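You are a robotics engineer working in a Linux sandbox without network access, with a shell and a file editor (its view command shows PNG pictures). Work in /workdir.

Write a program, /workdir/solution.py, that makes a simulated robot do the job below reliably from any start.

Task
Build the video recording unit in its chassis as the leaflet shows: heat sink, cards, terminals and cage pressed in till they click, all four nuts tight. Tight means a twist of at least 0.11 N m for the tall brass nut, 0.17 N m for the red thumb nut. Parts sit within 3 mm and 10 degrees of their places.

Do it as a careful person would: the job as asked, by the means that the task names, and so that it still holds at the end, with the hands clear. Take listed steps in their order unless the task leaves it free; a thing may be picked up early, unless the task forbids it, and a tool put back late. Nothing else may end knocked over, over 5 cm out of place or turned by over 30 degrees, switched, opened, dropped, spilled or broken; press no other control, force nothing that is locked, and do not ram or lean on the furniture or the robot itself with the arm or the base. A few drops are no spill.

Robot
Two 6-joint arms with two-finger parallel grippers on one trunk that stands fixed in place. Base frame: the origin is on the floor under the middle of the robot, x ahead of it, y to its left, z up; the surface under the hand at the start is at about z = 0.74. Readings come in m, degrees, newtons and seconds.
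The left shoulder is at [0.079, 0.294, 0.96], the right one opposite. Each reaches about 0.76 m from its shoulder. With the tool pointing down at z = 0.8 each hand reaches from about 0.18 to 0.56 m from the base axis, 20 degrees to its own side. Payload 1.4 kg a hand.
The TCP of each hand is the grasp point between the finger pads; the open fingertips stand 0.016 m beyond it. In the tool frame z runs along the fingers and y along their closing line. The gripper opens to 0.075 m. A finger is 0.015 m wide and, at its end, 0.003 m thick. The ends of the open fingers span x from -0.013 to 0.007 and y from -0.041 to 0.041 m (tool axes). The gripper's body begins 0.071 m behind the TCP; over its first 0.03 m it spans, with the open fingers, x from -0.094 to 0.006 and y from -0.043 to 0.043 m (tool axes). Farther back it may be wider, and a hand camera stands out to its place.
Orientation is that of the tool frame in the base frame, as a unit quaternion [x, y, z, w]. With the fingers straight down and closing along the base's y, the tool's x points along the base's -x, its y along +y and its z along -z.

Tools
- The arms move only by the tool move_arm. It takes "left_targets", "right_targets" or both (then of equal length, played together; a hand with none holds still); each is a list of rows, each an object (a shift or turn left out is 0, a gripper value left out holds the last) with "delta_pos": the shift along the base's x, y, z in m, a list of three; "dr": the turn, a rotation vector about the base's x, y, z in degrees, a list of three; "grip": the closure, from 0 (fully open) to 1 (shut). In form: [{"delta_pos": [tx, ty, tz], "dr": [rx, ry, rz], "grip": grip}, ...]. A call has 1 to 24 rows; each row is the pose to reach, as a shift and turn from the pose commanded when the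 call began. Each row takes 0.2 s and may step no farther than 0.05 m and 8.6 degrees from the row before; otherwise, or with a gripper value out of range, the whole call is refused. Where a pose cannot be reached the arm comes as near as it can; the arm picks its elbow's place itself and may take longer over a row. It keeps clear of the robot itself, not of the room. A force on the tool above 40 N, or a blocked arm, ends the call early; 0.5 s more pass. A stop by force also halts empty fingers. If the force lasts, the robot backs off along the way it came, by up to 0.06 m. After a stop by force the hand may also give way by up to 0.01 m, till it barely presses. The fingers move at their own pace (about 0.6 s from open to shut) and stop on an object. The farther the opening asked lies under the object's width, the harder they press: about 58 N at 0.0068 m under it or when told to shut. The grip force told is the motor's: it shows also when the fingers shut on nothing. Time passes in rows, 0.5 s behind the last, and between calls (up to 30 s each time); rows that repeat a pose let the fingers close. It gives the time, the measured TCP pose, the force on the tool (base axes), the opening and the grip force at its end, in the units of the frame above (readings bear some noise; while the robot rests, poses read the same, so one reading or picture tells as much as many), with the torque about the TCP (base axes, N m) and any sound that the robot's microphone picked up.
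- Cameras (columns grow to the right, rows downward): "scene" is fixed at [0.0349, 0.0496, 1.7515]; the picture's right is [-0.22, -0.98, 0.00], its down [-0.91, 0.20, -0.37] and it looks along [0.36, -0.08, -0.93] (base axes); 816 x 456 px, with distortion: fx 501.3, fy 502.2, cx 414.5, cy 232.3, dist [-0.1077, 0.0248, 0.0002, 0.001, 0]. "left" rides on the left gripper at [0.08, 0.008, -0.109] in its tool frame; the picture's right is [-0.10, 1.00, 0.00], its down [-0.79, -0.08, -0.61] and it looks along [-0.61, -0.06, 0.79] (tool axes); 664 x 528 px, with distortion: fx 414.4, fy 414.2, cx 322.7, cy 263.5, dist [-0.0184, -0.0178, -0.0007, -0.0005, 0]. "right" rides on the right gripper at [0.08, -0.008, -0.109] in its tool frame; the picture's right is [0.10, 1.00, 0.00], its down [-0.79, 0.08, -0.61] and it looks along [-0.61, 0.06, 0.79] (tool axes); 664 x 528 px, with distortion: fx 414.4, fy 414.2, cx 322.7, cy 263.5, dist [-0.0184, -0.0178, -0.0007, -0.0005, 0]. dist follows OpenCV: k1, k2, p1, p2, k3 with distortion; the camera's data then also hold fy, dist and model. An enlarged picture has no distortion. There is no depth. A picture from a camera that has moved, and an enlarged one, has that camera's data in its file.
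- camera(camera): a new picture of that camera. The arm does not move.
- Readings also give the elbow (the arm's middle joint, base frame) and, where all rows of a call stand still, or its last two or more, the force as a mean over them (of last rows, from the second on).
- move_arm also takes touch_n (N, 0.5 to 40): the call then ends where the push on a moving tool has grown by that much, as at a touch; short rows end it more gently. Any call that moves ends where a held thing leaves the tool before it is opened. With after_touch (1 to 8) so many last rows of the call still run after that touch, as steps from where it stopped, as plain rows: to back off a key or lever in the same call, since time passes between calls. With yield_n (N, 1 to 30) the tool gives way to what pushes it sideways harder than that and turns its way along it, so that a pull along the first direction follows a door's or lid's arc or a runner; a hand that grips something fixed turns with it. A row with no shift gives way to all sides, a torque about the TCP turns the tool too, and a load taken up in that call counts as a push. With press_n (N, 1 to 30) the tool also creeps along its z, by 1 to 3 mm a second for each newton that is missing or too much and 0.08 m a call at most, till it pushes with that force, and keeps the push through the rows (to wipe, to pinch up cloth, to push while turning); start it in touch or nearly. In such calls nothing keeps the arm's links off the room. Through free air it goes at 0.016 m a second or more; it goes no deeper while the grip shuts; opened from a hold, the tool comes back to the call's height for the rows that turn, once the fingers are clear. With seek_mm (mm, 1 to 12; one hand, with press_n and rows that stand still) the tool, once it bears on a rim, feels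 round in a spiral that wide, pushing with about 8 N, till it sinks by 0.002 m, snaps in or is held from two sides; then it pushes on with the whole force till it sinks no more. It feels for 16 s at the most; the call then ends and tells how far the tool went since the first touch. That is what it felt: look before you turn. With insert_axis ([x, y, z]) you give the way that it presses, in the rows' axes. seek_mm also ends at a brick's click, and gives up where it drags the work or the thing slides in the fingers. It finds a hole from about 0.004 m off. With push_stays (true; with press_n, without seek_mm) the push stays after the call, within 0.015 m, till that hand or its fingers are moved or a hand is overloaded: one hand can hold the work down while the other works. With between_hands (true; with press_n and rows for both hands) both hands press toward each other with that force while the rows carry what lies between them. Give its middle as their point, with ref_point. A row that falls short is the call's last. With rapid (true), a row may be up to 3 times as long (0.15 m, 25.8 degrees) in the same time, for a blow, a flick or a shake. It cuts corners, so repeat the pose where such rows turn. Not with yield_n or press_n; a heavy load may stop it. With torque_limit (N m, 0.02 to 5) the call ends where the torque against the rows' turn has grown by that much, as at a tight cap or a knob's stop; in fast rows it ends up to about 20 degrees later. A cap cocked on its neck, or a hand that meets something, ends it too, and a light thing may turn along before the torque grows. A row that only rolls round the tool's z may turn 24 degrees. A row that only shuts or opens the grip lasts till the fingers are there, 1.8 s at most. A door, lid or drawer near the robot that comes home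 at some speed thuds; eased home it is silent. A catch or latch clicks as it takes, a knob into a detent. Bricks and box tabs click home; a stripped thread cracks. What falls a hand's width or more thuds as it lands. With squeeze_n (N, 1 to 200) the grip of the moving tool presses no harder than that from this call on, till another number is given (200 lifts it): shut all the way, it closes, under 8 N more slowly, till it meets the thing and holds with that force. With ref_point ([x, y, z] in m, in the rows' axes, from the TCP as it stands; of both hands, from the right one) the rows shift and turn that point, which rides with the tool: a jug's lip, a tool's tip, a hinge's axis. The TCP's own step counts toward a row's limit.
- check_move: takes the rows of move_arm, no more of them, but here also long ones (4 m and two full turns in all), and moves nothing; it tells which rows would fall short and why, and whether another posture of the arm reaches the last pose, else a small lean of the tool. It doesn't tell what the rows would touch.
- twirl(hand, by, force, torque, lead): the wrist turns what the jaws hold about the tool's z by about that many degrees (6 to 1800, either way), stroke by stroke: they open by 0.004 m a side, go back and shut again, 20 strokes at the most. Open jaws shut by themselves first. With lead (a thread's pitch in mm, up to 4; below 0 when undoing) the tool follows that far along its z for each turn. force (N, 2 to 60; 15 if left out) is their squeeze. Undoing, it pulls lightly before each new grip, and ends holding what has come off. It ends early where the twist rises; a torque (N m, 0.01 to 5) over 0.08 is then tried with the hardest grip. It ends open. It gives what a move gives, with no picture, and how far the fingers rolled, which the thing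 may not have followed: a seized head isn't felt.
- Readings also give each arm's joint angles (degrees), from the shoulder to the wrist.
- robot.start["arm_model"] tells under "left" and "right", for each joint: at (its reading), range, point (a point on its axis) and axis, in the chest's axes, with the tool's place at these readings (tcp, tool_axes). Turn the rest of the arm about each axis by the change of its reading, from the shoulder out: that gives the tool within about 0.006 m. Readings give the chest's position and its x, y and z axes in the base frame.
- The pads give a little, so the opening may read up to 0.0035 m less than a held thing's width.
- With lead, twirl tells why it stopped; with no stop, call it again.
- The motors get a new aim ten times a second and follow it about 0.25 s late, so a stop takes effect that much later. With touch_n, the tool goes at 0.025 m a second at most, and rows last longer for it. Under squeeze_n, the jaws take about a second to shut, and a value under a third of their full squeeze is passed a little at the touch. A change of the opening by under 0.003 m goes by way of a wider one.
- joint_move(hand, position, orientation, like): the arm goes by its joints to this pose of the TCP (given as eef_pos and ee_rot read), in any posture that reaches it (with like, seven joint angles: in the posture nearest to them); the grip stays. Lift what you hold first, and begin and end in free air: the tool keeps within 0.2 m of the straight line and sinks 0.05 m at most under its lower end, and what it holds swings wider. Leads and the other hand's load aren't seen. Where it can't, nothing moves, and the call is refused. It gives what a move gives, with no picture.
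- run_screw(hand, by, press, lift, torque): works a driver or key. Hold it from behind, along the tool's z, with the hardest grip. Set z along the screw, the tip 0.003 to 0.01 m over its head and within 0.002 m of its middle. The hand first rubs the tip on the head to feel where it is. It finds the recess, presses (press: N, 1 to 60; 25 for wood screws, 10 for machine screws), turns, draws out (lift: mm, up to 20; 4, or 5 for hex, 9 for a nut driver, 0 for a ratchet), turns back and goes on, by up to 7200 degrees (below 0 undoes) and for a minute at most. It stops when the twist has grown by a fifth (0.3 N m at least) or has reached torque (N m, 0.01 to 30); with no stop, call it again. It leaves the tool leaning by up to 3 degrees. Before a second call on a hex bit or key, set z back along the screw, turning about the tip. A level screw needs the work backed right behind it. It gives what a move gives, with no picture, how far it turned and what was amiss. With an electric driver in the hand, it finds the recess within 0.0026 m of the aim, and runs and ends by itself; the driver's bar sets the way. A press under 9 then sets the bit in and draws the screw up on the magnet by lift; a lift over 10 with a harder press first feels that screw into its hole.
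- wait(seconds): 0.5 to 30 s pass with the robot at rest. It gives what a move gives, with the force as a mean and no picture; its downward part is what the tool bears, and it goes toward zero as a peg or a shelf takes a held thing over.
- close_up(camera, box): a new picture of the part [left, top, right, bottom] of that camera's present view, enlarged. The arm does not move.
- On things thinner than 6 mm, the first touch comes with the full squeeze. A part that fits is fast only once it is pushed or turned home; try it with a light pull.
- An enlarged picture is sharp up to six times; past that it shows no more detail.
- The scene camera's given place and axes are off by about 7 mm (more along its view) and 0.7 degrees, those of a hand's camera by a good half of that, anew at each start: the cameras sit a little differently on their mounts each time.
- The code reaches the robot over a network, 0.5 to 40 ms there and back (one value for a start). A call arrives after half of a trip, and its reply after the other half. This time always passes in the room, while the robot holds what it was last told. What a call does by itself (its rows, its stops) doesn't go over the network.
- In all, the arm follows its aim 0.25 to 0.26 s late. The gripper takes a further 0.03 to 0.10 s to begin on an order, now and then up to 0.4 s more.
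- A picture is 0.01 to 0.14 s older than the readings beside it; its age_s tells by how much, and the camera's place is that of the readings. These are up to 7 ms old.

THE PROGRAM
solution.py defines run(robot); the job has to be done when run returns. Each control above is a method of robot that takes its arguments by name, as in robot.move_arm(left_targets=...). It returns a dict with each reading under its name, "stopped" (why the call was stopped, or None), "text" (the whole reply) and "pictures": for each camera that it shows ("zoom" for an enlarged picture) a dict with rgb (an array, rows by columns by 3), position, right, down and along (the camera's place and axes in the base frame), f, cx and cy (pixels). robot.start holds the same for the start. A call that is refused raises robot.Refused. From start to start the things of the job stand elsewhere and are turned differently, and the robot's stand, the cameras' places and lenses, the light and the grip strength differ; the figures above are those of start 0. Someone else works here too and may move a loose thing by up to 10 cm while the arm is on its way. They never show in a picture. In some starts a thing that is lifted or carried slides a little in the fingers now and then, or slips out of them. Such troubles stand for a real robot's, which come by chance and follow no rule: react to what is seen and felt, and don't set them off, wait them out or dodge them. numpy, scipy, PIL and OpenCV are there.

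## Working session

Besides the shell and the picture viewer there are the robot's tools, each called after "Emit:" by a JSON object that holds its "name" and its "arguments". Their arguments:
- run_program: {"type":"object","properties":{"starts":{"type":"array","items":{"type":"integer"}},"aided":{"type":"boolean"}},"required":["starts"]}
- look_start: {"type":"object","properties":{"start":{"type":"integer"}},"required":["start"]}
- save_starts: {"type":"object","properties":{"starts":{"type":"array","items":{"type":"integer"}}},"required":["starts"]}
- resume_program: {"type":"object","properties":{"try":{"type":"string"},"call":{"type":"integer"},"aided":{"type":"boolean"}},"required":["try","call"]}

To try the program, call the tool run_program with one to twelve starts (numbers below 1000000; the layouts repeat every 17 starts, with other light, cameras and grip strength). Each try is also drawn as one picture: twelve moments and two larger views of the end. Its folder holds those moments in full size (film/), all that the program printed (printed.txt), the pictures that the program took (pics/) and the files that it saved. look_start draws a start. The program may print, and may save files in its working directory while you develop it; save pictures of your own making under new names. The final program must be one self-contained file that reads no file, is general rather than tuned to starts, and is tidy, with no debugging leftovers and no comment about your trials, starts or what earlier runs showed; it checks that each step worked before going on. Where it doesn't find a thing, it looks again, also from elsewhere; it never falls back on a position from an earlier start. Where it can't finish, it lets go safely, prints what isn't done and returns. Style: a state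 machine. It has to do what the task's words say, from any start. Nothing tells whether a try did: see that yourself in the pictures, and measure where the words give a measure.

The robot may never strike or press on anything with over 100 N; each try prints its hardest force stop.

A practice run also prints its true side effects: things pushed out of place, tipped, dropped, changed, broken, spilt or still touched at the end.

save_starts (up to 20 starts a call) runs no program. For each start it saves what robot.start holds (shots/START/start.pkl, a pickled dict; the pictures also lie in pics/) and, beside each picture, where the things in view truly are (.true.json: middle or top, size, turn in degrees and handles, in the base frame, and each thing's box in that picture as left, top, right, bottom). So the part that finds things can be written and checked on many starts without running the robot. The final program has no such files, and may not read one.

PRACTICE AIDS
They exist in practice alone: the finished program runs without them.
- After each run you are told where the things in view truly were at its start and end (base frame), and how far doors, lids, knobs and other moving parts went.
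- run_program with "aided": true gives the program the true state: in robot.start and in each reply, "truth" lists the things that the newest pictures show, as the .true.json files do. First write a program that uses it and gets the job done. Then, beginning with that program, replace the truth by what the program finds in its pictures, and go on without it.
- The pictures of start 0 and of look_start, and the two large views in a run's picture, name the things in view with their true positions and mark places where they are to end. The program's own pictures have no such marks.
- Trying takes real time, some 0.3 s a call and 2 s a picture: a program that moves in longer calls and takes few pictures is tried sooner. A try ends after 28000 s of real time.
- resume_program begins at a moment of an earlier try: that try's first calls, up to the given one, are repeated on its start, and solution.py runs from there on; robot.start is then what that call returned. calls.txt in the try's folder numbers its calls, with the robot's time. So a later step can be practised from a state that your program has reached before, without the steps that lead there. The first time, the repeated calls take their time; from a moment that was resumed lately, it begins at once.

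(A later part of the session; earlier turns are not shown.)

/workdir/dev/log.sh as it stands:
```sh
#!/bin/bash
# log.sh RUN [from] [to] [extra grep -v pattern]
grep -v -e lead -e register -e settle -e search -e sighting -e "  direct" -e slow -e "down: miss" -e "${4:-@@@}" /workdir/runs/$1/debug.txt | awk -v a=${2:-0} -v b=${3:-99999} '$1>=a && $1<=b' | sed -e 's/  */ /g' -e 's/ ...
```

```bash
cd /workdir; cat src/i_search.py; sed -n 1,164p src/b_models.py
```

```text
# ---------------------------------------------------------------------------------------------- finding the parts

CELLS, SHIFTS, FINE, SPINS = 10, 8, 4, 24
HALF_TURN = [np.eye(3), spin(180 * Z)]
SYMMETRIES = {"heat sink": HALF_TURN, "power card": HALF_TURN, "memory card": HALF_TURN, "filter": HALF_TURN,
              "terminal": HALF_TURN, "cage": HALF_TURN, "disk": HALF_TURN, "coin cell": HALF_TURN,
              "fan": [R @ spin(a * X) for R in HALF_TURN for a in (0, 90, 180, 270)]}
ROUND = {"brass nut": Z, "red nut": Z, "coin cell": Y}
ALWAYS_UPRIGHT = ("board", "lid")


def facing(direction):
    """A rotation whose z axis is the given direction."""
    return spin(swing(Z, direction))


def sight_lines(kind):
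    """Directions from which a part looks different (its own frame)."""
    if kind in ROUND:
        return [spin(a * X) @ Z for a in range(0, 181, 12)]
    k = np.arange(170) + 0.5
    z = 1 - 2 * k / len(k)
    lines = np.c_[np.sqrt(1 - z * z)[:, None] * np.c_[np.cos(2.39996 * k), np.sin(2.39996 * k)], z]
    merit = np.array([lines @ R.T @ (0.3, 0.5, 0.8) for R in SYMMETRIES.get(kind, HALF_TURN[:1])])
    return lines[(merit[0] > merit.max(0) - 0.12) & ((z > 0.2) | (kind not in ALWAYS_UPRIGHT))]


@functools.lru_cache(3)
def templates(kind):
    """Rotations of a part relative to a camera, and for each the edges and colours that it shows, cell by cell."""
    model, side = MODELS[kind], 2 * CELLS + 3
    cell, distance = model.radius / CELLS, max(280, 4 * model.radius)
    grid = np.array([(u, v, 0) for u in np.arange(-CELLS, CELLS, 0.7) for v in np.arange(-CELLS, CELLS, 0.7)])
    rotations, blocks = [], []
    turns = np.array([spin(a * Z) for a in np.arange(SPINS) * 360 / SPINS])
    for line in sight_lines(kind):
        R, eye = facing(-line), model.middle + distance * line
        p, t = model.outline(eye)
        keep = ~model.hides(eye, p)
        p, t = (p[keep] - model.middle) @ R, t[keep] @ R
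        names = model.colours_seen(eye, model.middle + cell * grid @ R.T)
        places = np.vstack([p * distance / (distance + p[:, 2:]) / cell, grid[names != ""]])
        weights = np.r_[np.hypot(t[:, 0], t[:, 1]) * model.step / cell, np.full(len(places) - len(p), 0.49)]
        normals = np.arctan2(t[:, 0], -t[:, 1]) / np.pi + 2 * np.arange(SPINS)[:, None] / SPINS
        planes = np.c_[np.round(normals * DIRECTIONS).astype(int) % DIRECTIONS,
                       np.tile([DIRECTIONS + COLOURS.index(n) for n in names[names != ""]], (SPINS, 1))]
        u, v = np.clip(np.round(places @ turns[:, :2].transpose(0, 2, 1)).astype(int) + CELLS + 1, 0, side - 1).T
        rows = np.broadcast_to(np.arange(SPINS)[:, None], planes.shape)
        block_ = sparse.csr_matrix((np.tile(weights, SPINS).astype(np.float32),
                                    (rows.ravel(), ((planes * side + v.T) * side + u.T).ravel())),
                                   (SPINS, (DIRECTIONS + len(COLOURS)) * side * side))
        block_.data = np.minimum(block_.data, np.where(block_.indices < DIRECTIONS * side * side, 1, 2)).astype(np.float32)
        blocks.append(block_)
        rotations.append(turns @ R.T)
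    return np.vstack(rotations), sparse.vstack(blocks).tocsr()


def hidden(view, pixels, covers, depth):
    """Which pixels are outside the picture or show one of the covers nearer than depth."""
    eye, ends = view.T[:3, 3], view.T[:3, 3] + depth * view.rays(pixels)
    result = ~view.inside(pixels, 0)
    for model, T in covers:
        result |= model.hides(apply(inv(T), eye), apply(inv(T), ends), model.halo)
    return result


def rough_poses(kind, view, place, covers, white, count):
    """The poses near a place that best explain the edges and colours there, whichever way up."""
    model, eye = MODELS[kind], view.T[:3, 3]
    cell, distance, side = model.radius / CELLS, np.linalg.norm(place - eye), 2 * (CELLS + SHIFTS) + 3
    R = view.T[:3, :3] @ facing(view.T[:3, :3].T @ (place - eye))
    patch_ = view.redrawn(R, FINE * distance / cell, FINE * side)
    J = patch_.tensor(0)
    planes = [edge_strength(J, k * np.pi / DIRECTIONS) for k in range(DIRECTIONS)]
    planes = [cv2.dilate(p, np.ones((5, 5))) for p in planes]
    planes = np.dstack([p - 0.15 - 0.5 * cv2.blur(p, (31, 31)) for p in planes] + [COLOUR_WEIGHT * colour_odds(patch_.rgb, white)])
    planes = planes.reshape(side, FINE, side, FINE, -1).mean((1, 3))
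    centres = FINE * np.stack(np.meshgrid(np.arange(side), np.arange(side)), -1).reshape(-1, 2) + (FINE - 1) / 2
    pixels = view.pixels(eye + 100 * patch_.rays(centres))
    planes[hidden(view, pixels, covers, (place - eye) @ view.T[:3, 2]).reshape(side, side)] = 0
    windows = np.lib.stride_tricks.sliding_window_view(planes.transpose(2, 0, 1), (2 * SHIFTS + 1,) * 2, (1, 2))
    rotations, matrix = templates(kind)
    scores = matrix @ windows.reshape(-1, (2 * SHIFTS + 1) ** 2).astype(np.float32)
    rotations, best = R @ rotations, scores.max(1)
    lean = np.degrees(np.arccos(np.clip(np.abs(rotations[:, 2]).max(1), 0, 1)))
    merit = best - 0.004 * best.max() * np.maximum(lean - 8, 0)
    if kind in ALWAYS_UPRIGHT:
        merit[rotations[:, 2, 2] < 0.85] = -np.inf
    poses = []
    while len(poses) < count and np.isfinite(merit.max()):
        k = merit.argmax()
        dv, du = np.divmod(scores[k].argmax(), 2 * SHIFTS + 1)
        middle = place + cell * R @ (du - SHIFTS, dv - SHIFTS, 0)
        poses.append(pose(middle - rotations[k] @ model.middle, rotations[k]))
        merit[likeness(kind, rotations, rotations[k]) < 22] = -np.inf
    return poses


def likeness(kind, rotations, R):
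    """The angle between each of a stack of rotations and R, apart from turns that leave the part the same."""
    twins = np.array([R @ S for S in SYMMETRIES.get(kind, HALF_TURN[:1])])
    if kind in ROUND:
        cosines = (rotations @ ROUND[kind]) @ (twins @ ROUND[kind]).T
    else:
        cosines = (np.einsum("...ij,kij->...k", rotations, twins) - 1) / 2
    return np.degrees(np.arccos(np.clip(cosines.max(-1), -1, 1)))


def lowered(model, T, way, base):
    """The pose moved along a direction till the part touches the mat, the table or a level base."""
    for _ in range(3):
        points = apply(T, model.skin)
        T = shifted(T, -way / way[2] * np.percentile(points[:, 2] - np.maximum(ground(points), base), 1))
    return T


def levelled(kind, T):
    """The nearest pose in which the part lies square, and the angle to it."""
    model, up = MODELS[kind], T[2, :3]
    ups = [sign * axis for axis in np.eye(3) for sign in (1, -1)]
    if kind in ROUND:
        ups = [ROUND[kind], -ROUND[kind], unit(up - (up @ ROUND[kind]) * ROUND[kind] + 1e-9 * X)]
    turn = swing(T[:3, :3] @ max(ups, key=lambda axis: axis @ up), Z)
    return turned(T, turn, apply(T, model.middle)), np.linalg.norm(turn)


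def colour_match(model, T, view, covers, white):
    """The mean odds of the model's colours where it shows, and that area in squared radii and as a share."""
    eye, middle = view.T[:3, 3], apply(T, model.middle)
    steps = np.linspace(-1, 1, 41) * model.radius
    points = middle + np.stack(np.meshgrid(steps, steps, [0]), -1).reshape(-1, 3) @ facing(middle - eye).T
    names = model.colours_seen(apply(inv(T), eye), apply(inv(T), points))
    pixels = view.pixels(points[names != ""])
    shown = ~hidden(view, pixels, covers, (middle - eye) @ view.T[:3, 2])
    if shown.sum() < 10:
        return 0.0, 0.0, 0.0
    u, v = np.round(pixels[shown]).astype(int).T
    odds = colour_odds(view.smooth()[v, u][None], white)[0]
    odds = odds[np.arange(len(u)), [COLOURS.index(n) for n in names[names != ""][shown]]]
    return float(odds.mean()), len(u) / 400, float(shown.mean())


def judged(model, found, view, covers, white):
    """Adds to a fit how well the colours agree, which share of the part shows, and a merit to compare fits by."""
    found.colour, area, found.shown = colour_match(model, found.T, view, covers, white)
    length = found.count * model.step / model.radius * max(len(model.edges()[0]) / 750, 1)
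    found.merit = CELLS * (found.score - 0.3) * length + COLOUR_WEIGHT * CELLS ** 2 * found.colour * area
    return found


def blurs_for(model):
    return tuple(np.geomspace(model.radius / CELLS, max(0.22, model.radius / 150), 5))


def refined(kind, view, T, covers, white, base, near=0):
    """Fits a part that lies loose, square on the ground if the picture allows that."""
    model, eye = MODELS[kind], view.T[:3, 3]
    blurs = blurs_for(model)[near:]
    T = lowered(model, T, apply(T, model.middle) - eye, base)
    found = fit(model, [view], T, trust((10, 10, 3), 15), blurs, covers, most=250)
    square, lean = levelled(kind, found.T)
    if lean < 25:
        square = lowered(model, square, apply(square, model.middle) - eye, base)
        prior = trust((5, 5, 3 if base > 0 else 0.5), (0.4, 0.4, 10))
        square = fit(model, [view], square, prior, blurs[2 * (lean < 4):], covers, most=250)
        found = square if square.score > found.score - 0.03 else found
    return judged(model, found, view, covers, white)


def retilted(kind, view, T, covers, white, base):
    """Fits of a part that is tilted otherwise than at T, for long parallel edges may match at a wrong tilt."""
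    model, middle = MODELS[kind], apply(T, MODELS[kind].middle)
    axes, way = facing(middle - view.T[:3, 3]), middle - view.T[:3, 3]
    turns = itertools.product(range(-24, 25, 8), range(-24, 25, 8), (-5, 0, 5))
    poses = [lowered(model, turned(T, axes @ turn, middle), way, base) for turn in turns]
    return [refined(kind, view, start, covers, white, base, 2)
            for _, start in slide(model, view, poses, 0.4 * model.radius, model.radius / 30, covers)[:5]]


def confirmed(model, view, T, covers, white):
    """Fits a part closely to a pose that is already well known."""
    return judged(model, fit(model, [view], T, trust(1.5, 2), blurs_for(model)[2:], covers), view, covers, white)


def right_way_round(view, T, covers):
    """The lid's pose or the same turned by half, whichever has the holes where the picture shows them."""
    def holes(T):
        p, t = along(MODELS["lid"].marks, 0.7)
        pixels, normals = image_normals(view, apply(T, p), t @ T[:3, :3].T)
        shown = ~hidden(view, pixels, covers, np.linalg.norm(apply(T, p[0]) - view.T[:3, 3]) - 30)
        shade = shades(view.rgb).mean(2)
        contrasts = []
        for ring_ in np.split(np.arange(len(p)), 2):
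            if shown[ring_].all():
                (u, v), r = pixels[ring_].mean(0).round().astype(int), int(np.ptp(pixels[ring_], axis=0).max()) + 1
                around = shade[max(v - r, 0):v + r + 1, max(u - r, 0):u + r + 1]
                contrasts.append(np.abs(cv2.blur(around, (r // 3 + 1,) * 2) - np.median(around)).max())
        return min(contrasts, default=0.2)

    return max((T, T @ pose(R=HALF_TURN[1])), key=holes)


def convincing(found):
    return found.score > 0.64 and found.colour > 0.05 and found.shown > 0.55 and found.score + 0.3 * found.colour > 0.8


def recognise(kind, view, place, covers, white, known=None, base=TABLE_Z):
    """The best fit of a part near a place. A known pose that still fits is only refined."""
    model, fits = MODELS[kind], []
    if known is not None:
        fits = [refined(kind, view, known, covers, white, base)]
        if fits[0].score > (0.78 if kind == "heat sink" else 0.7) and fits[0].colour > 0.05:
            return fits[0]
        best = max(fits[0], confirmed(model, view, known, covers, white), key=lambda found: found.score)
        if best.score > 0.6 and best.colour > 0.5 and gap(best.T, known, model.middle)[0] < 5:
            return best
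    fits += [refined(kind, view, T, covers, white, base) for T in rough_poses(kind, view, place, covers, white, 7)]
    best = max(fits, key=lambda found: found.merit)
    for start in sorted(fits, key=lambda found: -found.merit)[:4]:
        if kind == "heat sink" and 0.3 < best.score < 0.78 and best.colour > 0.2 and best.shown > 0.5:
            best = max([best] + retilted(kind, view, start.T, covers, white, base), key=lambda found: found.merit)
    if kind == "lid" and (known is None or gap(best.T, known)[0] > 8 or gap(best.T, known)[1] % 175 > 10):
        best.T = right_way_round(view, best.T, covers)
    elif kind == "lid" and gap(best.T, known)[1] > 90:
        best.T = best.T @ pose(R=HALF_TURN[1])
    return best

# ------------------------------------------------------------------------------------------------------ models

TABLE_Z, TABLE_FRONT = -10.0, -295.0
MAT = ((-254.3, 92.9), (-325.8, 291.5))
FLOOR_Z, BOARD_Z, PCB = 6.0, 10.0, 1.6
BOARD_AT = np.array([10.0, 35.0, BOARD_Z])
STUDS = ((30.0, -5.0), (-24.0, 75.0))
STUD_TOP = 21.0
POSTS = ((53.0, -24.5), (-53.0, -24.5))
SHOULDER_Z, POST_TOP = 82.0, 95.0
LID_Z, LID_HEIGHT = 20.0, 66.0


def at(x, y, z):
    return np.array([x, y, z], float)


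def block(middle, size, z, colour, drawn=True):
    return box(span(middle[0], size[0]), span(middle[1], size[1]), z, colour, drawn)


def fence(middle, size, wall, z, colour):
    """Four plain walls of the given outer size."""
    (x, y), (a, b) = middle, size
    return [solid for s in (-0.5, 0.5) for solid in (block((x + s * (a - wall), y), (wall, b), z, colour),
                                                     block((x, y + s * (b - wall)), (a - 2 * wall, wall), z, colour))]


def chassis_solids():
    floor = (FLOOR_Z, BOARD_Z)
    solids = [block((0, 0), (125, 185), (0, FLOOR_Z), "grey")]
    solids += fence((0, 0), (130, 190), 2.5, (0, 24.5), "black") + fence((0, 0), (146, 206), 7.7, (0, 6), "wood")
    for x, y in STUDS:
        solids += [barrel(at(x, y, FLOOR_Z), 3.8, 4, "brass"), barrel(at(x, y, BOARD_Z), 1.9, STUD_TOP - BOARD_Z - 1, "brass")]
    for x, y in POSTS:
        solids += [barrel(at(x, y, FLOOR_Z), 4.35, SHOULDER_Z - FLOOR_Z, "steel"),
                   barrel(at(x, y, SHOULDER_Z), 2.4, POST_TOP - SHOULDER_Z - 1, "steel")]
    for x, y in ((50, 79), (48, 41), (6, 35), (-30, -9), (-30, 29)):
        solids.append(barrel(at(x, y, FLOOR_Z), 3.8, floor[1] - floor[0], "black"))
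    for s in (-1, 1):
        solids += [block((0, -60 + 29.1 * s), (60, 2.6), (FLOOR_Z, 15), "black"),
                   block((56.15 * s, -60), (2.6, 40), (FLOOR_Z, 15), "black")]
    solids += socket((-48, 40), (11.8, 41.7), (FLOOR_Z, 20), 2.1, 1.7, "black")
    return solids + socket((-58, 40), (4.4, 41.7), (FLOOR_Z, 19.7), 2.1, 1.7, "black")


HOLDERS = {
    "power card": ((-170, 262.8), (43.8, 3.8), 10), "terminal a": ((-170, 202.8), (8.6, 24.5), 5),
    "terminal b": ((-170, 137.8), (8.6, 24.5), 5), "coin cell": ((-170, 77.8), (21.8, 5), 10),
    "fan": ((-132, 17.8), (11.8, 41.8), 6), "filter": ((-195, 17.8), (4.8, 41.8), 14),
    "memory card": ((-75, 167.8), (3.8, 55.8), 10), "disk a": ((-160, -157.2), (101.8, 16.8), 9.5),
    "disk b": ((-160, -222.2), (101.8, 16.8), 9.5)}


def holder_solids():
    solids = [block((32, y), (70, 6), (0, 7.7), "wood") for y in (199.8, 259.8)]
    for middle, opening, height in HOLDERS.values():
        solids += fence(middle, np.add(opening, 9.2), 4.6, (0, height), "wood")
    return solids


def board_model():
    def slot(middle, outer, top, colour):
        return socket(middle, np.subtract(outer, 5.2), (PCB, top), 2.6, 1.5, colour)

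    solids = [block((0, 0), (94, 108), (0, PCB), "pcb"), block((-4, 4), (24, 24), (PCB, 2.5), "steel"),
              block((-3, -24), (7.5, 12), (PCB, 14.7), "yellow")]
    solids += [block((x, -24), (5.25, 12), (PCB, 14.7), "black") for x in (-9.375, 3.375)]
    solids += slot((-38, -8), (8.4, 60.4), 8.7, "white") + slot((10, 42), (48.4, 8.4), 8.6, "black")
    solids += slot((-16, -40), (26, 9), 8.7, "black") + slot((-4, 4), (38.2, 38.2), 4.6, "black")
    solids += slot((36, 22), (11.3, 27.4), 7.4, "green") + slot((36, -10), (11.3, 27.4), 7.4, "green")
    chips = ((41, 46, 6, 6), (39, -42, 8, 10), (22, 12, 6, 10), (22, -6, 6, 8), (16, -22, 6, 8), (16, 29.5, 10, 7),
             (0, 29.5, 6, 7), (-16, 29.5, 8, 7), (-28, -0.5, 4, 19), (-38, -46, 10, 6))
    solids += [block(c[:2], c[2:], (PCB, 2.05), "black") for c in chips]
    return Model(solids, [ring(at(x, y, BOARD_Z + PCB) - BOARD_AT, r) for x, y in STUDS for r in (2.6, 5.1)])


def terminal_model():
    places = 4.52 * np.arange(-2, 3)
    return Model([block((0, 0), (9.85, 23.8), (6, 18.1), "green"), block((0, 0), (6, 22), (0, 6), "green")],
                 [ring(at(0, y, 18.2), 1.5, 2, 16) for y in places]
                 + [patch(x, span(y, 2.8), (8.2, 12.2)) for y in places for x in (-5, 5)], 0.6,
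                 paints=[barrel(at(0, y, 17.5), 1.5, 1, "steel") for y in places]
                 + [block((0, y), (11, 2.8), (8.2, 12.2), "black") for y in places])


def cage_model():
    solids = [block((0, 0), (108, 54), (0, 2.3), "teal"), block((0, 0), (44, 3.8), (2.3, 40), "teal")]
    return Model(solids + [s for y in (-16, 16) for s in socket((0, y), (102.2, 16.6), (2.3, 22), 2.8, 1.5, "teal")])


def lid_model():
    under, plate = SHOULDER_Z - LID_Z, LID_HEIGHT + 4
    solids = fence((0, 0), (137, 197), 2, (0, under), "black")
    solids += [block((0, 0), (137, 197), (under, LID_HEIGHT), "black"), block((0, 0), (28, 89.6), (LID_HEIGHT, plate), "steel")]
    solids += [block((6.3 * k, 0), (2.8, 89.6), (plate, 83), "steel") for k in range(-2, 3)]
    return Model(solids, [ring(at(x, y, LID_HEIGHT), 3.1) for x, y in POSTS], 2.0)


CHASSIS = Model(chassis_solids(), step=2.0)
FIXTURES = Model(holder_solids())
KIT = Model(CHASSIS.solids + FIXTURES.solids + [box(*MAT, (TABLE_Z, 0), "mat")], step=2.0)
SURROUNDINGS = Model([box((-30, 300), (318, 700), (TABLE_Z, 31), "tray"), box((-10, 280), (345, 700), (31, 55), "cloth"),
                      box((-272, 25), (-700, -362), (TABLE_Z, 31), "tray"), box((-255, 10), (-700, -385), (31, 55), "cloth"),
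                      box((25, 400), (-700, -338), (TABLE_Z, 30), "cloth"),
                      Solid([(x, y, z) for x, z in ((100, TABLE_Z), (195, 260), (290, 260), (320, TABLE_Z)) for y in (-255, 205)], "paper")])
TRUNK = Model([box((-200, 145), (-380, 380), (500, 841), "trunk")]
              + [barrel(at(60, y, 500), 78, 530, "trunk") for y in (-300, 300)])
TRUNK_EDGE = (165.0, 862.0)
TRUNK_SEEN = Model([box((-200, TRUNK_EDGE[0]), (-360, 360), (700, TRUNK_EDGE[1]), "trunk")])
MODELS = {
    "board": board_model(),
    "brass nut": Model([barrel(at(0, 0, 0), 5.5, 13, "brass"), barrel(at(0, 0, 13), 7.75, 9, "brass")],
                       [ring(at(0, 0, z), 2.35) for z in (0, 22)], 0.6),
    "coin cell": Model([barrel(at(0, -1.6, 10), 10, 3.2, "steel", 1)], step=0.7),
    "heat sink": Model([block((0, 0), (32, 32), (0, 4.3), "steel")]
                       + [block((0, 30 * (k / 7 - 0.5)), (32, 2), (4.3, 18.3), "steel") for k in range(8)], step=1.0),
    "power card": Model([block((0, 0), (42, 2), (0, 32), "red"), block((0, 0), (16, 10), (10.8, 28.8), "yellow")]
                        + [block((x, 0), (6, 4.7), (10.8, 28.8), "black") for x in (-15, 15)], step=0.7),
    "memory card": Model([block((0, 0), (2, 54), (0, 28), "blue")]
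                         + [block((0, 12.7 * (k - 1.5)), (4.4, 10), (10, 25), "black") for k in range(4)], step=1.0),
    "terminal": terminal_model(),
    "fan": Model([block((0, 0), (9.5, 39.7), (0.15, 39.85), "black")],
                 [ring(at(x, 0, 20), r, 0) for x in (-4.85, 4.85) for r in (7.8, 18.5)], 1.0,
                 paints=[barrel(at(-6, 0, 20), 7.8, 12, "white", 0)]),
    "filter": Model([block((0, 0), (3, 40), (0, 56), "blue")], [patch(x, span(0, 34.5), (3, 42)) for x in (-1.5, 1.5)], 1.0,
                    paints=[block((0, 0), (4, 34.5), (3, 42), "steel")]),
    "cage": cage_model(),
    "disk": Model([block((0, 0), (100, 15), (0, 70), "black")], paints=[block((0, 0), (94, 16), (3, 67), "label")]),
    "lid": lid_model(),
    "red nut": Model([barrel(at(0, 0, 0), 5.8, 5, "red"), barrel(at(0, 0, 5), 11.8, 9, "red")],
                     [ring(at(0, 0, z), 2.85) for z in (0, 14)], 0.6)}

# The finger's sections from its tip back: z, the x of its slanted edge and its thickness.
FINGER = ((16, -5.2, 2.8), (0.5, -18.7, 5.4), (-11, -31.5, 7.4), (-34, -60, 17), (-47, -94, 23.5), (-68, -94, 23.5))
FINGER_FRONT, WIDEST = 6.0, 75.0


def finger_solids(width):
    return [Solid([(x, sign * (width / 2 + y), z) for z, back, thick in pair for x in (FINGER_FRONT, back) for y in (0, thick)],
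                  "hand") for sign in (-1, 1) for pair in zip(FINGER, FINGER[1:])]


def body_solids(side):
    eye = 8 * SIDES[side]
    cube = at(86, eye, -116) + np.array(list(itertools.product((-11.5, 11.5), repeat=3))) @ spin(37.6 * Y)
    return [box((-94, 6), (-43, 43), (-86, -56), "hand"), box((-94, -70), (-20, 20), (-112, -86), "hand"),
            barrel(at(-44, 0, -205), 30, 120, "hand"), box((-15, 80), span(eye, 11), (-122, -110), "hand"),
            Solid(cube, "hand")]


@functools.lru_cache(64)
def hand_cover(width):
    """What the hand hides from its own camera."""
    return Model(finger_solids(width) + [box((-94, 6), (-43 - width / 4, 43 + width / 4), (-86, -54), "hand")], halo=1.0)


def finger_outlines(width):
    """The lines that bound both fingers in the picture of their own camera."""
    lines = ([(-5.13, 0, 16), (-18.66, 0, 0.5), (-38.18, 1.96, -17), (-60.14, 0.16, -34)],
             [(6, 2.81, 15.36), (6, 7.41, -11.11), (6, 16.43, -33)], [(6, 2, 16), (6, 0, 16), (-5.13, 0, 16)])
    marks = [(np.array(line) + width / 2 * Y) * (1, sign, 1) for line in lines for sign in (-1, 1)]
    return Model([box((-1, 1), (-1, 1), (40, 41), "hand", False)], marks, 0.8)
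```

```bash
cd /workdir; grep -c UNSTEADY runs/027_start*/debug.txt; grep -h -B2 UNSTEADY runs/027_start*/debug.txt | cut -c1-170 | head -60; cat dev/runner.py
```

```text
runs/027_start15/debug.txt:8
runs/027_start16/debug.txt:7
runs/027_start18/debug.txt:8
runs/027_start19/debug.txt:29
runs/027_start21/debug.txt:8
runs/027_start22/debug.txt:7
runs/027_start23/debug.txt:2
runs/027_start24/debug.txt:14
runs/027_start3/debug.txt:2
runs/027_start30/debug.txt:4
runs/027_start8/debug.txt:30
runs/027_start9/debug.txt:34
 202  286.3    stroke 206 twist -0.06 off [-0.4  1.2 -1.7  0.   0.3  0.2] sq 37.7 
 206  292.8    stroke 248 twist -0.04 off [-1.2  2.2 -2.4  0.   0.4  0.3] sq 36.1 
 210  299.6 UNSTEADY right [ 0.2 -0.  -0.   0.1 -0.1  0.2] [-0.8  1.8  0.4 -0.  -0.1  0. ]
--
 227  327.3    stroke 454 twist -0.04 off [-0.6  1.  -2.5  0.1  0.3  0.3] sq 37.5 
 231  334.0    stroke 495 twist -0.03 off [ 0.1  1.3 -2.2  0.1  0.4  0.1] sq 36.2 
 233  337.7 UNSTEADY right [-0.2 -0.  -0.   0.   0.1 -0. ] [ 0.6 -1.4  0.3  0.  -0.  -0.1]
--
 324  489.2    stroke 1444 twist -0.11 off [-0.4  1.2 -2.6  0.   0.5  0. ] sq 38.2 
 328  495.9    stroke 1485 twist -0.08 off [-0.7  1.1 -3.1  0.2  0.4  0.4] sq 37.4 
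 332  502.5 UNSTEADY right [ 0.2  0.4 -0.6  0.5 -0.1  0.2] [-0.3  1.4 -0.6 -0.1  0.  -0. ]
--
 395  599.6   test 2062 twists [-0.05 -0.09 -0.01  0.08 -0.03  0.04] sq 37.5 
 399  607.1    stroke 2104 twist -0.06 off [-0.   0.6 -2.9  0.2  0.5 -0. ] sq 37.9 
 401  610.8 UNSTEADY right [-0.2  0.1 -0.1  0.1 -0.  -0. ] [ 0.5 -1.5 -0.7 -0.1  0.1 -0.1]
--
 678 1075.4   closed: width 1.8 of 3.2 squeeze 56.7 miss [0.5 0.6 1.3]
 680 1077.7    settle [-0.1  0.7  0.5] 0.2
 682 1081.4 UNSTEADY right [-0.2 -0.  -0.  -0.   0.  -0.1] [ 0.7 -1.6  0.1  0.  -0.  -0.1]
--
1070 1608.4    settle [4.6 3.4 9.8] 2.1
1071 1609.5    settle [0.5 3.  3.6] 1.3
1073 1613.8 UNSTEADY right [ 0.   0.4 -1.2  0.6 -0.  -0.1] [ 0.8  0.2  1.4 -0.  -0.2  0.1]
--
1180 1789.9    stroke 911 twist -0.00 off [ 2.2 -1.6  0.1 -0.1 -0.2 -0.1] sq 38.8 
1184 1799.6    stroke 1012 twist 0.07 off [ 1.3 -0.8  0.7 -0.  -0.  -0.1] sq 38.5 
1186 1805.1 UNSTEADY right [-0.2 -0.1  0.2 -0.2  0.1  0. ] [ 0.4 -1.4 -0.4  0.1 -0.  -0.2]
--
1303 1999.4   first twists [ 0.01  0.   -0.01 -0.    0.02 -0.04 -0.01  0.03] w 22.6 sq 38.1
1307 2009.9    stroke 105 twist 0.04 off [-0.7 -0.5 -1.  -0.4  0.4  0.1] sq 38.9 
1309 2015.8 UNSTEADY right [ 0.2 -0.  -0.   0.  -0.   0.1] [-0.7  1.7  0.3 -0.  -0.   0.2]
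--
  56   99.2   !! move_arm stopped in row 1 (left hand): the held thing left the tool; the commanded pose is now the measured one
  57  100.3 TROUBLE in carry: the arm was stopped on its way
  59  102.7 UNSTEADY left [ 0.  -0.1 -0.2  0.2 -0.1  0. ] [ 0.4  0.   1.6 -0.1 -0.1  0. ]
--
 151  225.6   at grip: miss [-0.1 -0.5  1.3] 0.1 force [-0.5  0.5  0.4]
 161  236.3   first twists [ 0.05 -0.01  0.05  0.    0.05  0.13] w 15.1 sq 36.7
 165  243.1 UNSTEADY left [ 0.2  0.   0.1 -0.1 -0.  -0. ] [ 0.7  1.5 -0.6 -0.   0.1  0.1]
--
 290  461.5    stroke 1200 twist -0.02 off [ 0.6  0.7 -1.3  0.1  0.5  0.4] sq 43.4 
 294  468.6    stroke 1238 twist 0.02 off [ 0.8  1.3 -2.3 -0.2  0.2  0.4] sq 36.5 
 298  476.0 UNSTEADY left [ 0.1  0.2 -0.3  0.2 -0.  -0. ] [ 0.6  1.2 -0.9  0.   0.2  0.1]
--
 774 1262.3    push 6: off [0.4 3.  3.5] turn [0.2 0.  0.4] F [-1.1  0.6  6.7] w 40.9 
 776 1264.1    push 9: off [0.4 3.9 1.2] turn [0.4 0.  0.4] F [-1.1  0.3  9.2] w 40.9 
 778 1266.0 UNSTEADY left [-0.2  0.  -0.2  0.1  0.   0.1] [-0.4 -1.6  0.5  0.  -0.1 -0.2]
--
1016 1699.8   register 0.69 n801 shift 1.1 miss [-1.  -0.3  0.1  0.1 -0.3 -0. ] 
1016 1699.8   held 0.85/0.87 e57/56 from anchor [-0.7  0.1 -0.1 -0.7 -0.1 -0.2] 
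1018 1703.9 UNSTEADY right [-0.2  0.1 -0.3  0.2  0.  -0. ] [ 1.  -1.3  0.4 -0.   0.  -0.2]
--
1079 1779.9    settle [4.9 1.6 3.4] 1.3
1080 1780.8    settle [2.5 0.1 1.3] 0.8
1082 1785.5 UNSTEADY right [ 0.1 -0.1  0.8 -0.1 -0.4  0.3] [-2.2 -0.9 -3.4 -0.5  0.5 -0.3]
--
1185 1912.9    settle [0.8 3.2 9.9] 1.9
1186 1914.0    settle [2.5 2.2 3.5] 1.4
1188 1918.8 UNSTEADY right [ 0.1 -0.6  2.6 -1.1  0.1  0.4] [-2.7  0.1 -6.1 -0.1  1.  -0.2]
--
"""Runs the src modules with debugging output, state pickles and resume."""
from dbg import *
import os,time,io,json,traceback
S=load()
from data import KIND
CFG=json.load(open('/workdir/dev/cfg.json'))
class Spy:
    def __init__(s,r): s.r=r;s.start=r.start;s.Refused=r.Refused;s.n=0;s.pics=0;s.t=r.start.get('t',0);s.truth={};s.see(r.start)
    job=None
    def kit(s,j):
        k=S.inv(j.bench.trunk)[:3,3]-(560,-13,750);return np.r_[np.round(k[:2]/50)*50,0]+(560,-12.85,750)
    def see(s,x):
        s.t=x.get('t',s.t)
        if x.get('truth'): s.last_truth=x['truth']
    def __getattr__(s,k):
        def f(**kw):
            s.n+=1;x=getattr(s.r,k)(**kw);s.see(x);s.pics+=k in('camera','close_up')
            odd=[l for l in x['text'].split('\n') if l.strip() and not l.startswith(('left_','right_','chest','t:','left joints allow','right joints allow','stops so far','heard'))]
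            if k not in('camera','close_up') and odd: debug('  !!',k,odd[0][:150])
            s.last=x
            if x.get('truth') and k=='close_up' and s.job and s.job.todo and s.job.state.value in('align','lower','inspect','locate','approach','reach_nut'):
                j=s.job;T=[t for t in x['truth'] if KIND.get(t['name'])==j.todo[0].kind];f=[t for t in x['truth'] if t['name']=='dust filter']
                for t in T[:2]: debug('     true',np.round(1000*np.array(t['centre'])-s.kit(j),1).tolist(),'yaw',t['yaw'],'tilt',t['tilt'],np.round(1000*np.array(t['foot_top_z'])-750).tolist())
            return x
        return f
SPY=None;LOG=None;NS=[0]
def debug(*a):
    print('%4d %6.1f'%(SPY.n,SPY.t),*a,file=LOG,flush=True)
def snap(name,view,items,covers=()):
    NS[0]+=1;os.makedirs('snaps',exist_ok=True)
    im=draw(S,view,items,covers);cv2.putText(im,'%d %s'%(SPY.n,name),(4,24),0,.8,(255,255,255),2)
    Image.fromarray(im).save('snaps/%04d_%03d.jpg'%(SPY.n,NS[0]%1000),quality=82)
    if CFG.get('keep'):
        v=dict(rgb=cv2.imencode('.jpg',view.rgb,[1,97])[1],f=view.f,centre=view.centre,T=view.T,name=name,items=[T for m,T in items],kinds=[next((k for k,x in S.MODELS.items() if x is m),None) for m,T in items])
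        pickle.dump(v,open('snaps/%04d_%03d.pkl'%(SPY.n,NS[0]%1000),'wb'))
TRACE=[]
def trace(arm,aims): CFG.get('keep') and TRACE.append(dict(n=SPY.n,side=arm.side,aims=np.array([S.joints(arm.side,T) for T in aims]),q=arm.q,force=arm.force,moment=arm.moment,width=arm.width,told=SPY.last[arm.side+'_joint angles']))
S.print=lambda *a:None;S.debug=debug;S.snap=snap;S.trace=trace
class P(pickle.Pickler):
    def persistent_id(s,o): return 'robot' if o is SPY else None
def dump(job,path):
    c=None
    if job.bench: c,job.bench.cache=job.bench.cache,{}
    with open(path,'wb') as f: P(f).dump(job)
    if job.bench: job.bench.cache=c
def restore(path,robot=None):
    class U(pickle.Unpickler):
        def persistent_load(s,k): return robot
    return U(open(path,'rb')).load()
def run(robot):
    global SPY,LOG
    SPY=Spy(robot);LOG=open('debug.txt','w');os.makedirs('states',exist_ok=True);S.SPY=SPY
    if SPY.t>0:
        CFG.update(CFG.get('by',{}).get(os.getcwd().split('start')[-1],{}))
        job=restore(CFG['resume'],SPY);SPY.n=int(os.path.basename(CFG['resume']).split('_')[0])
    else: job=S.Job(SPY)
    SPY.job=job
    if CFG.get('hook'): exec(open(CFG['hook']).read(),dict(S.__dict__,S=S,job=job,SPY=SPY,CFG=CFG))
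    n=0
    skipped=[]
    while job.state is not S.State.DONE:
        if job.state.value in('next_step','plan','locate','reach_nut','search','recover','give_up'): dump(job,'states/%04d_%s.pkl'%(SPY.n,job.state.value))
        if CFG.get('until') and eval(CFG['until'],dict(S.__dict__,job=job,n=n,t=SPY.t)): break
        t0=time.process_time();st=job.state
        try: job.step()
        except Exception:
            debug('CRASH',traceback.format_exc());print(traceback.format_exc()[-400:])
            job.state=S.State.DONE if st in(S.State.GIVE_UP,S.State.FINISH) or not job.bench else S.State.GIVE_UP
        n+=1
        if st is S.State.GIVE_UP and job.state is S.State.FINISH and not job.arm.load and CFG.get('go_on',1) and job.todo[0].kind!='board':
            job.now.thing and setattr(job.now.thing,'seated',True);skipped.append(job.todo.pop(0).kind);job.state=S.State.NEXT_STEP
        if time.process_time()-t0>6: debug('  slow',st.value,'%.1f'%(time.process_time()-t0))
    print('skipped',skipped,'left',[x.kind for x in job.todo]);debug('skipped',skipped,'left',[x.kind for x in job.todo])
    pickle.dump(TRACE,open('trace.pkl','wb'));dump(job,'end.pkl');debug('end',job.state.value,'pics',SPY.pics,'cpu %.0f'%time.process_time())
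    print('calls',SPY.n,'t',SPY.t,'pics',SPY.pics)
```

```bash
cd /workdir; W=170 dev/log.sh 027_start18 555 590 | head -70
```

```text
 560 822.2 true [-253.0, -38.2, 20.0] yaw -177.0 tilt 0 [0.0, 40.0]
 560 822.2 seen 0.67 c0.89 s0.83 moved 1.0 0.3
 563 828.5 at grip: miss [0.6 -0.1 -0.3] 0.3 force [0.2 0.5 0.1]
 564 829.5 closed: width 2.7 of 3.8 squeeze 54.4 miss [0.2 0.1 0.]
 570 838.0 true [-7.0, -52.2, 126.0] yaw 91.0 tilt 3 [104.0, 149.0]
 570 838.0 held 0.63/0.63 e175/175 from anchor [0.1 0.1 -0. 0.2 0.1 0.1] 
 574 847.4 !! move_arm stopped in row 5 (right hand): the force on the tool passed its limit at 40 N (the readings are from after the stop); the commanded pose is now the
 575 848.4 UNSTEADY right [0.1 0.1 -0.2 0.1 0.1 0.] [-0.5 1.6 0.2 0.1 0. 0.1]
 576 849.5 TROUBLE in align: the arm was stopped
 582 854.9 true [-5.0, -55.2, 127.0] yaw 91.0 tilt 3 [104.0, 150.0]
 582 854.9 held 0.64/0.64 e163/163 from anchor [-1.4 0. -0.7 0.2 5.4 0.2] 
 588 862.6 true [-3.0, -59.2, 41.0] yaw 90.0 tilt 0 [21.0, 61.0]
 588 862.6 held 0.61/0.61 e146/146 from anchor [-1.2 0. -1.1 0.1 5.6 0.1] 
 590 866.9 lowered to 3.0: [0.7 -0.9 7.5 -0.1 -0.2 -0.2] 
```

```bash
cd /workdir; awk '$1>=564 && $1<=592' runs/027_start18/debug.txt | cut -c1-190; sed -n '567,576p' runs/027_start18/calls.txt | cut -c1-260; ls runs/027_start18/snaps | awk -F_ '$1>=565 && $1<=590'; cat dev/pic.py
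```

```text
 564  829.5   closed: width 2.7 of 3.8 squeeze 54.4 miss [0.2 0.1 0. ]
 566  831.9    settle [-0.4 -0.3 -1.2] 0.1
 570  838.0      true [-7.0, -52.2, 126.0] yaw 91.0 tilt 3 [104.0, 149.0]
 570  838.0   register 0.41 n466 shift 2.0 miss [-3.9 -1.9  0.6  0.6 -0.1  0.6] 
 570  838.0   held 0.63/0.63 e175/175 from anchor [ 0.1  0.1 -0.   0.2  0.1  0.1] 
 573  846.0    settle [ -5.5  -1.1 -52.2] 2.8
 574  847.4   !! move_arm stopped in row 5 (right hand): the force on the tool passed its limit at 40 N (the readings are from after the stop); the commanded pose is now the me
 575  848.4 UNSTEADY right [ 0.1  0.1 -0.2  0.1  0.1  0. ] [-0.5  1.6  0.2  0.1  0.   0.1]
 576  849.5 TROUBLE in align: the arm was stopped
 578  851.9    settle [ 1.6 -0.2 -1.4] 0.6
 582  854.9      true [-5.0, -55.2, 127.0] yaw 91.0 tilt 3 [104.0, 150.0]
 582  854.9   register 0.42 n487 shift 2.0 miss [-1.2  1.1  0.7  0.1  0.1 -0. ] 
 582  854.9   held 0.64/0.64 e163/163 from anchor [-1.4  0.  -0.7  0.2  5.4  0.2] 
 585  861.6    settle [2.6 0.6 4.2] 0.6
 586  862.6    settle [1.3 0.5 1.7] 0.4
 588  862.6      true [-3.0, -59.2, 41.0] yaw 90.0 tilt 0 [21.0, 61.0]
 588  862.6   register 0.55 n383 shift 1.6 miss [-1.4  1.3 -0.3  0.   0.2  0. ] 
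 588  862.6   held 0.61/0.61 e146/146 from anchor [-1.2  0.  -1.1  0.1  5.6  0.1] 
 590  866.9   lowered to 3.0: [ 0.7 -0.9  7.5 -0.1 -0.2 -0.2] 
 592  868.6    push 2: off [-0.5 -0.6 -2.9] turn [ 0.   0.1 -0.1] F [1.  0.5 2.6] w 2.7 
567 837.0 s move_arm
568 838.0 s wait
569 838.0 s camera
570 838.1 s close_up
571 842.9 s move_arm
572 843.9 s wait
573 846.0 s move_arm
574 847.4 s move_arm
575 848.4 s wait
576 849.5 s wait
0570_072.jpg
0582_073.jpg
0588_074.jpg
"""Program pictures with calibrated world poses."""
import sys;sys.path.insert(0,'/workdir/dev')
from runner import *
import functools
S.debug=lambda *a:None;S.snap=lambda *a:None;S.trace=lambda *a:None
@functools.lru_cache(4)
def state(f): return restore(f)
def job_at(run,n,after=True):
    F=sorted(glob.glob(f'/workdir/runs/{run}/states/*.pkl'));N=[int(os.path.basename(f)[:4]) for f in F]
    return state(next((f for f,k in zip(F,N) if k>=n),F[-1]) if after else [f for f,k in zip(F,N) if k<=n][-1])
@functools.cache
def index(run):
    F=sorted((f for f in glob.glob(f'/workdir/runs/{run}/pics/*.json') if not os.path.basename(f).startswith('000')),key=lambda f:int(os.path.basename(f).split('_')[0]))
    N=[int(l.split()[0]) for l in open(f'/workdir/runs/{run}/calls.txt') if l.split()[-1] in('camera','close_up')]
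    assert len(F)==len(N),(len(F),len(N))
    return dict(zip(N,F))
def view_of(run,n):
    I=index(run);f=I[n];p=json.load(open(f));p['rgb']=np.array(Image.open(f[:-4]+'png').convert('RGB'))
    v=S.View(p);j=job_at(run,n);side=[s for s in [g.split('_')[-1][:-5] for k,g in I.items() if k<=n] if s!='zoom'][-1]
    a=j.arms[side];a.read=v.told@S.inv(a.told_mount);a.q=S.joints(side,a.read);a.local=S.HERE;v.T=a.T@a.mount
    return v,a,j
```

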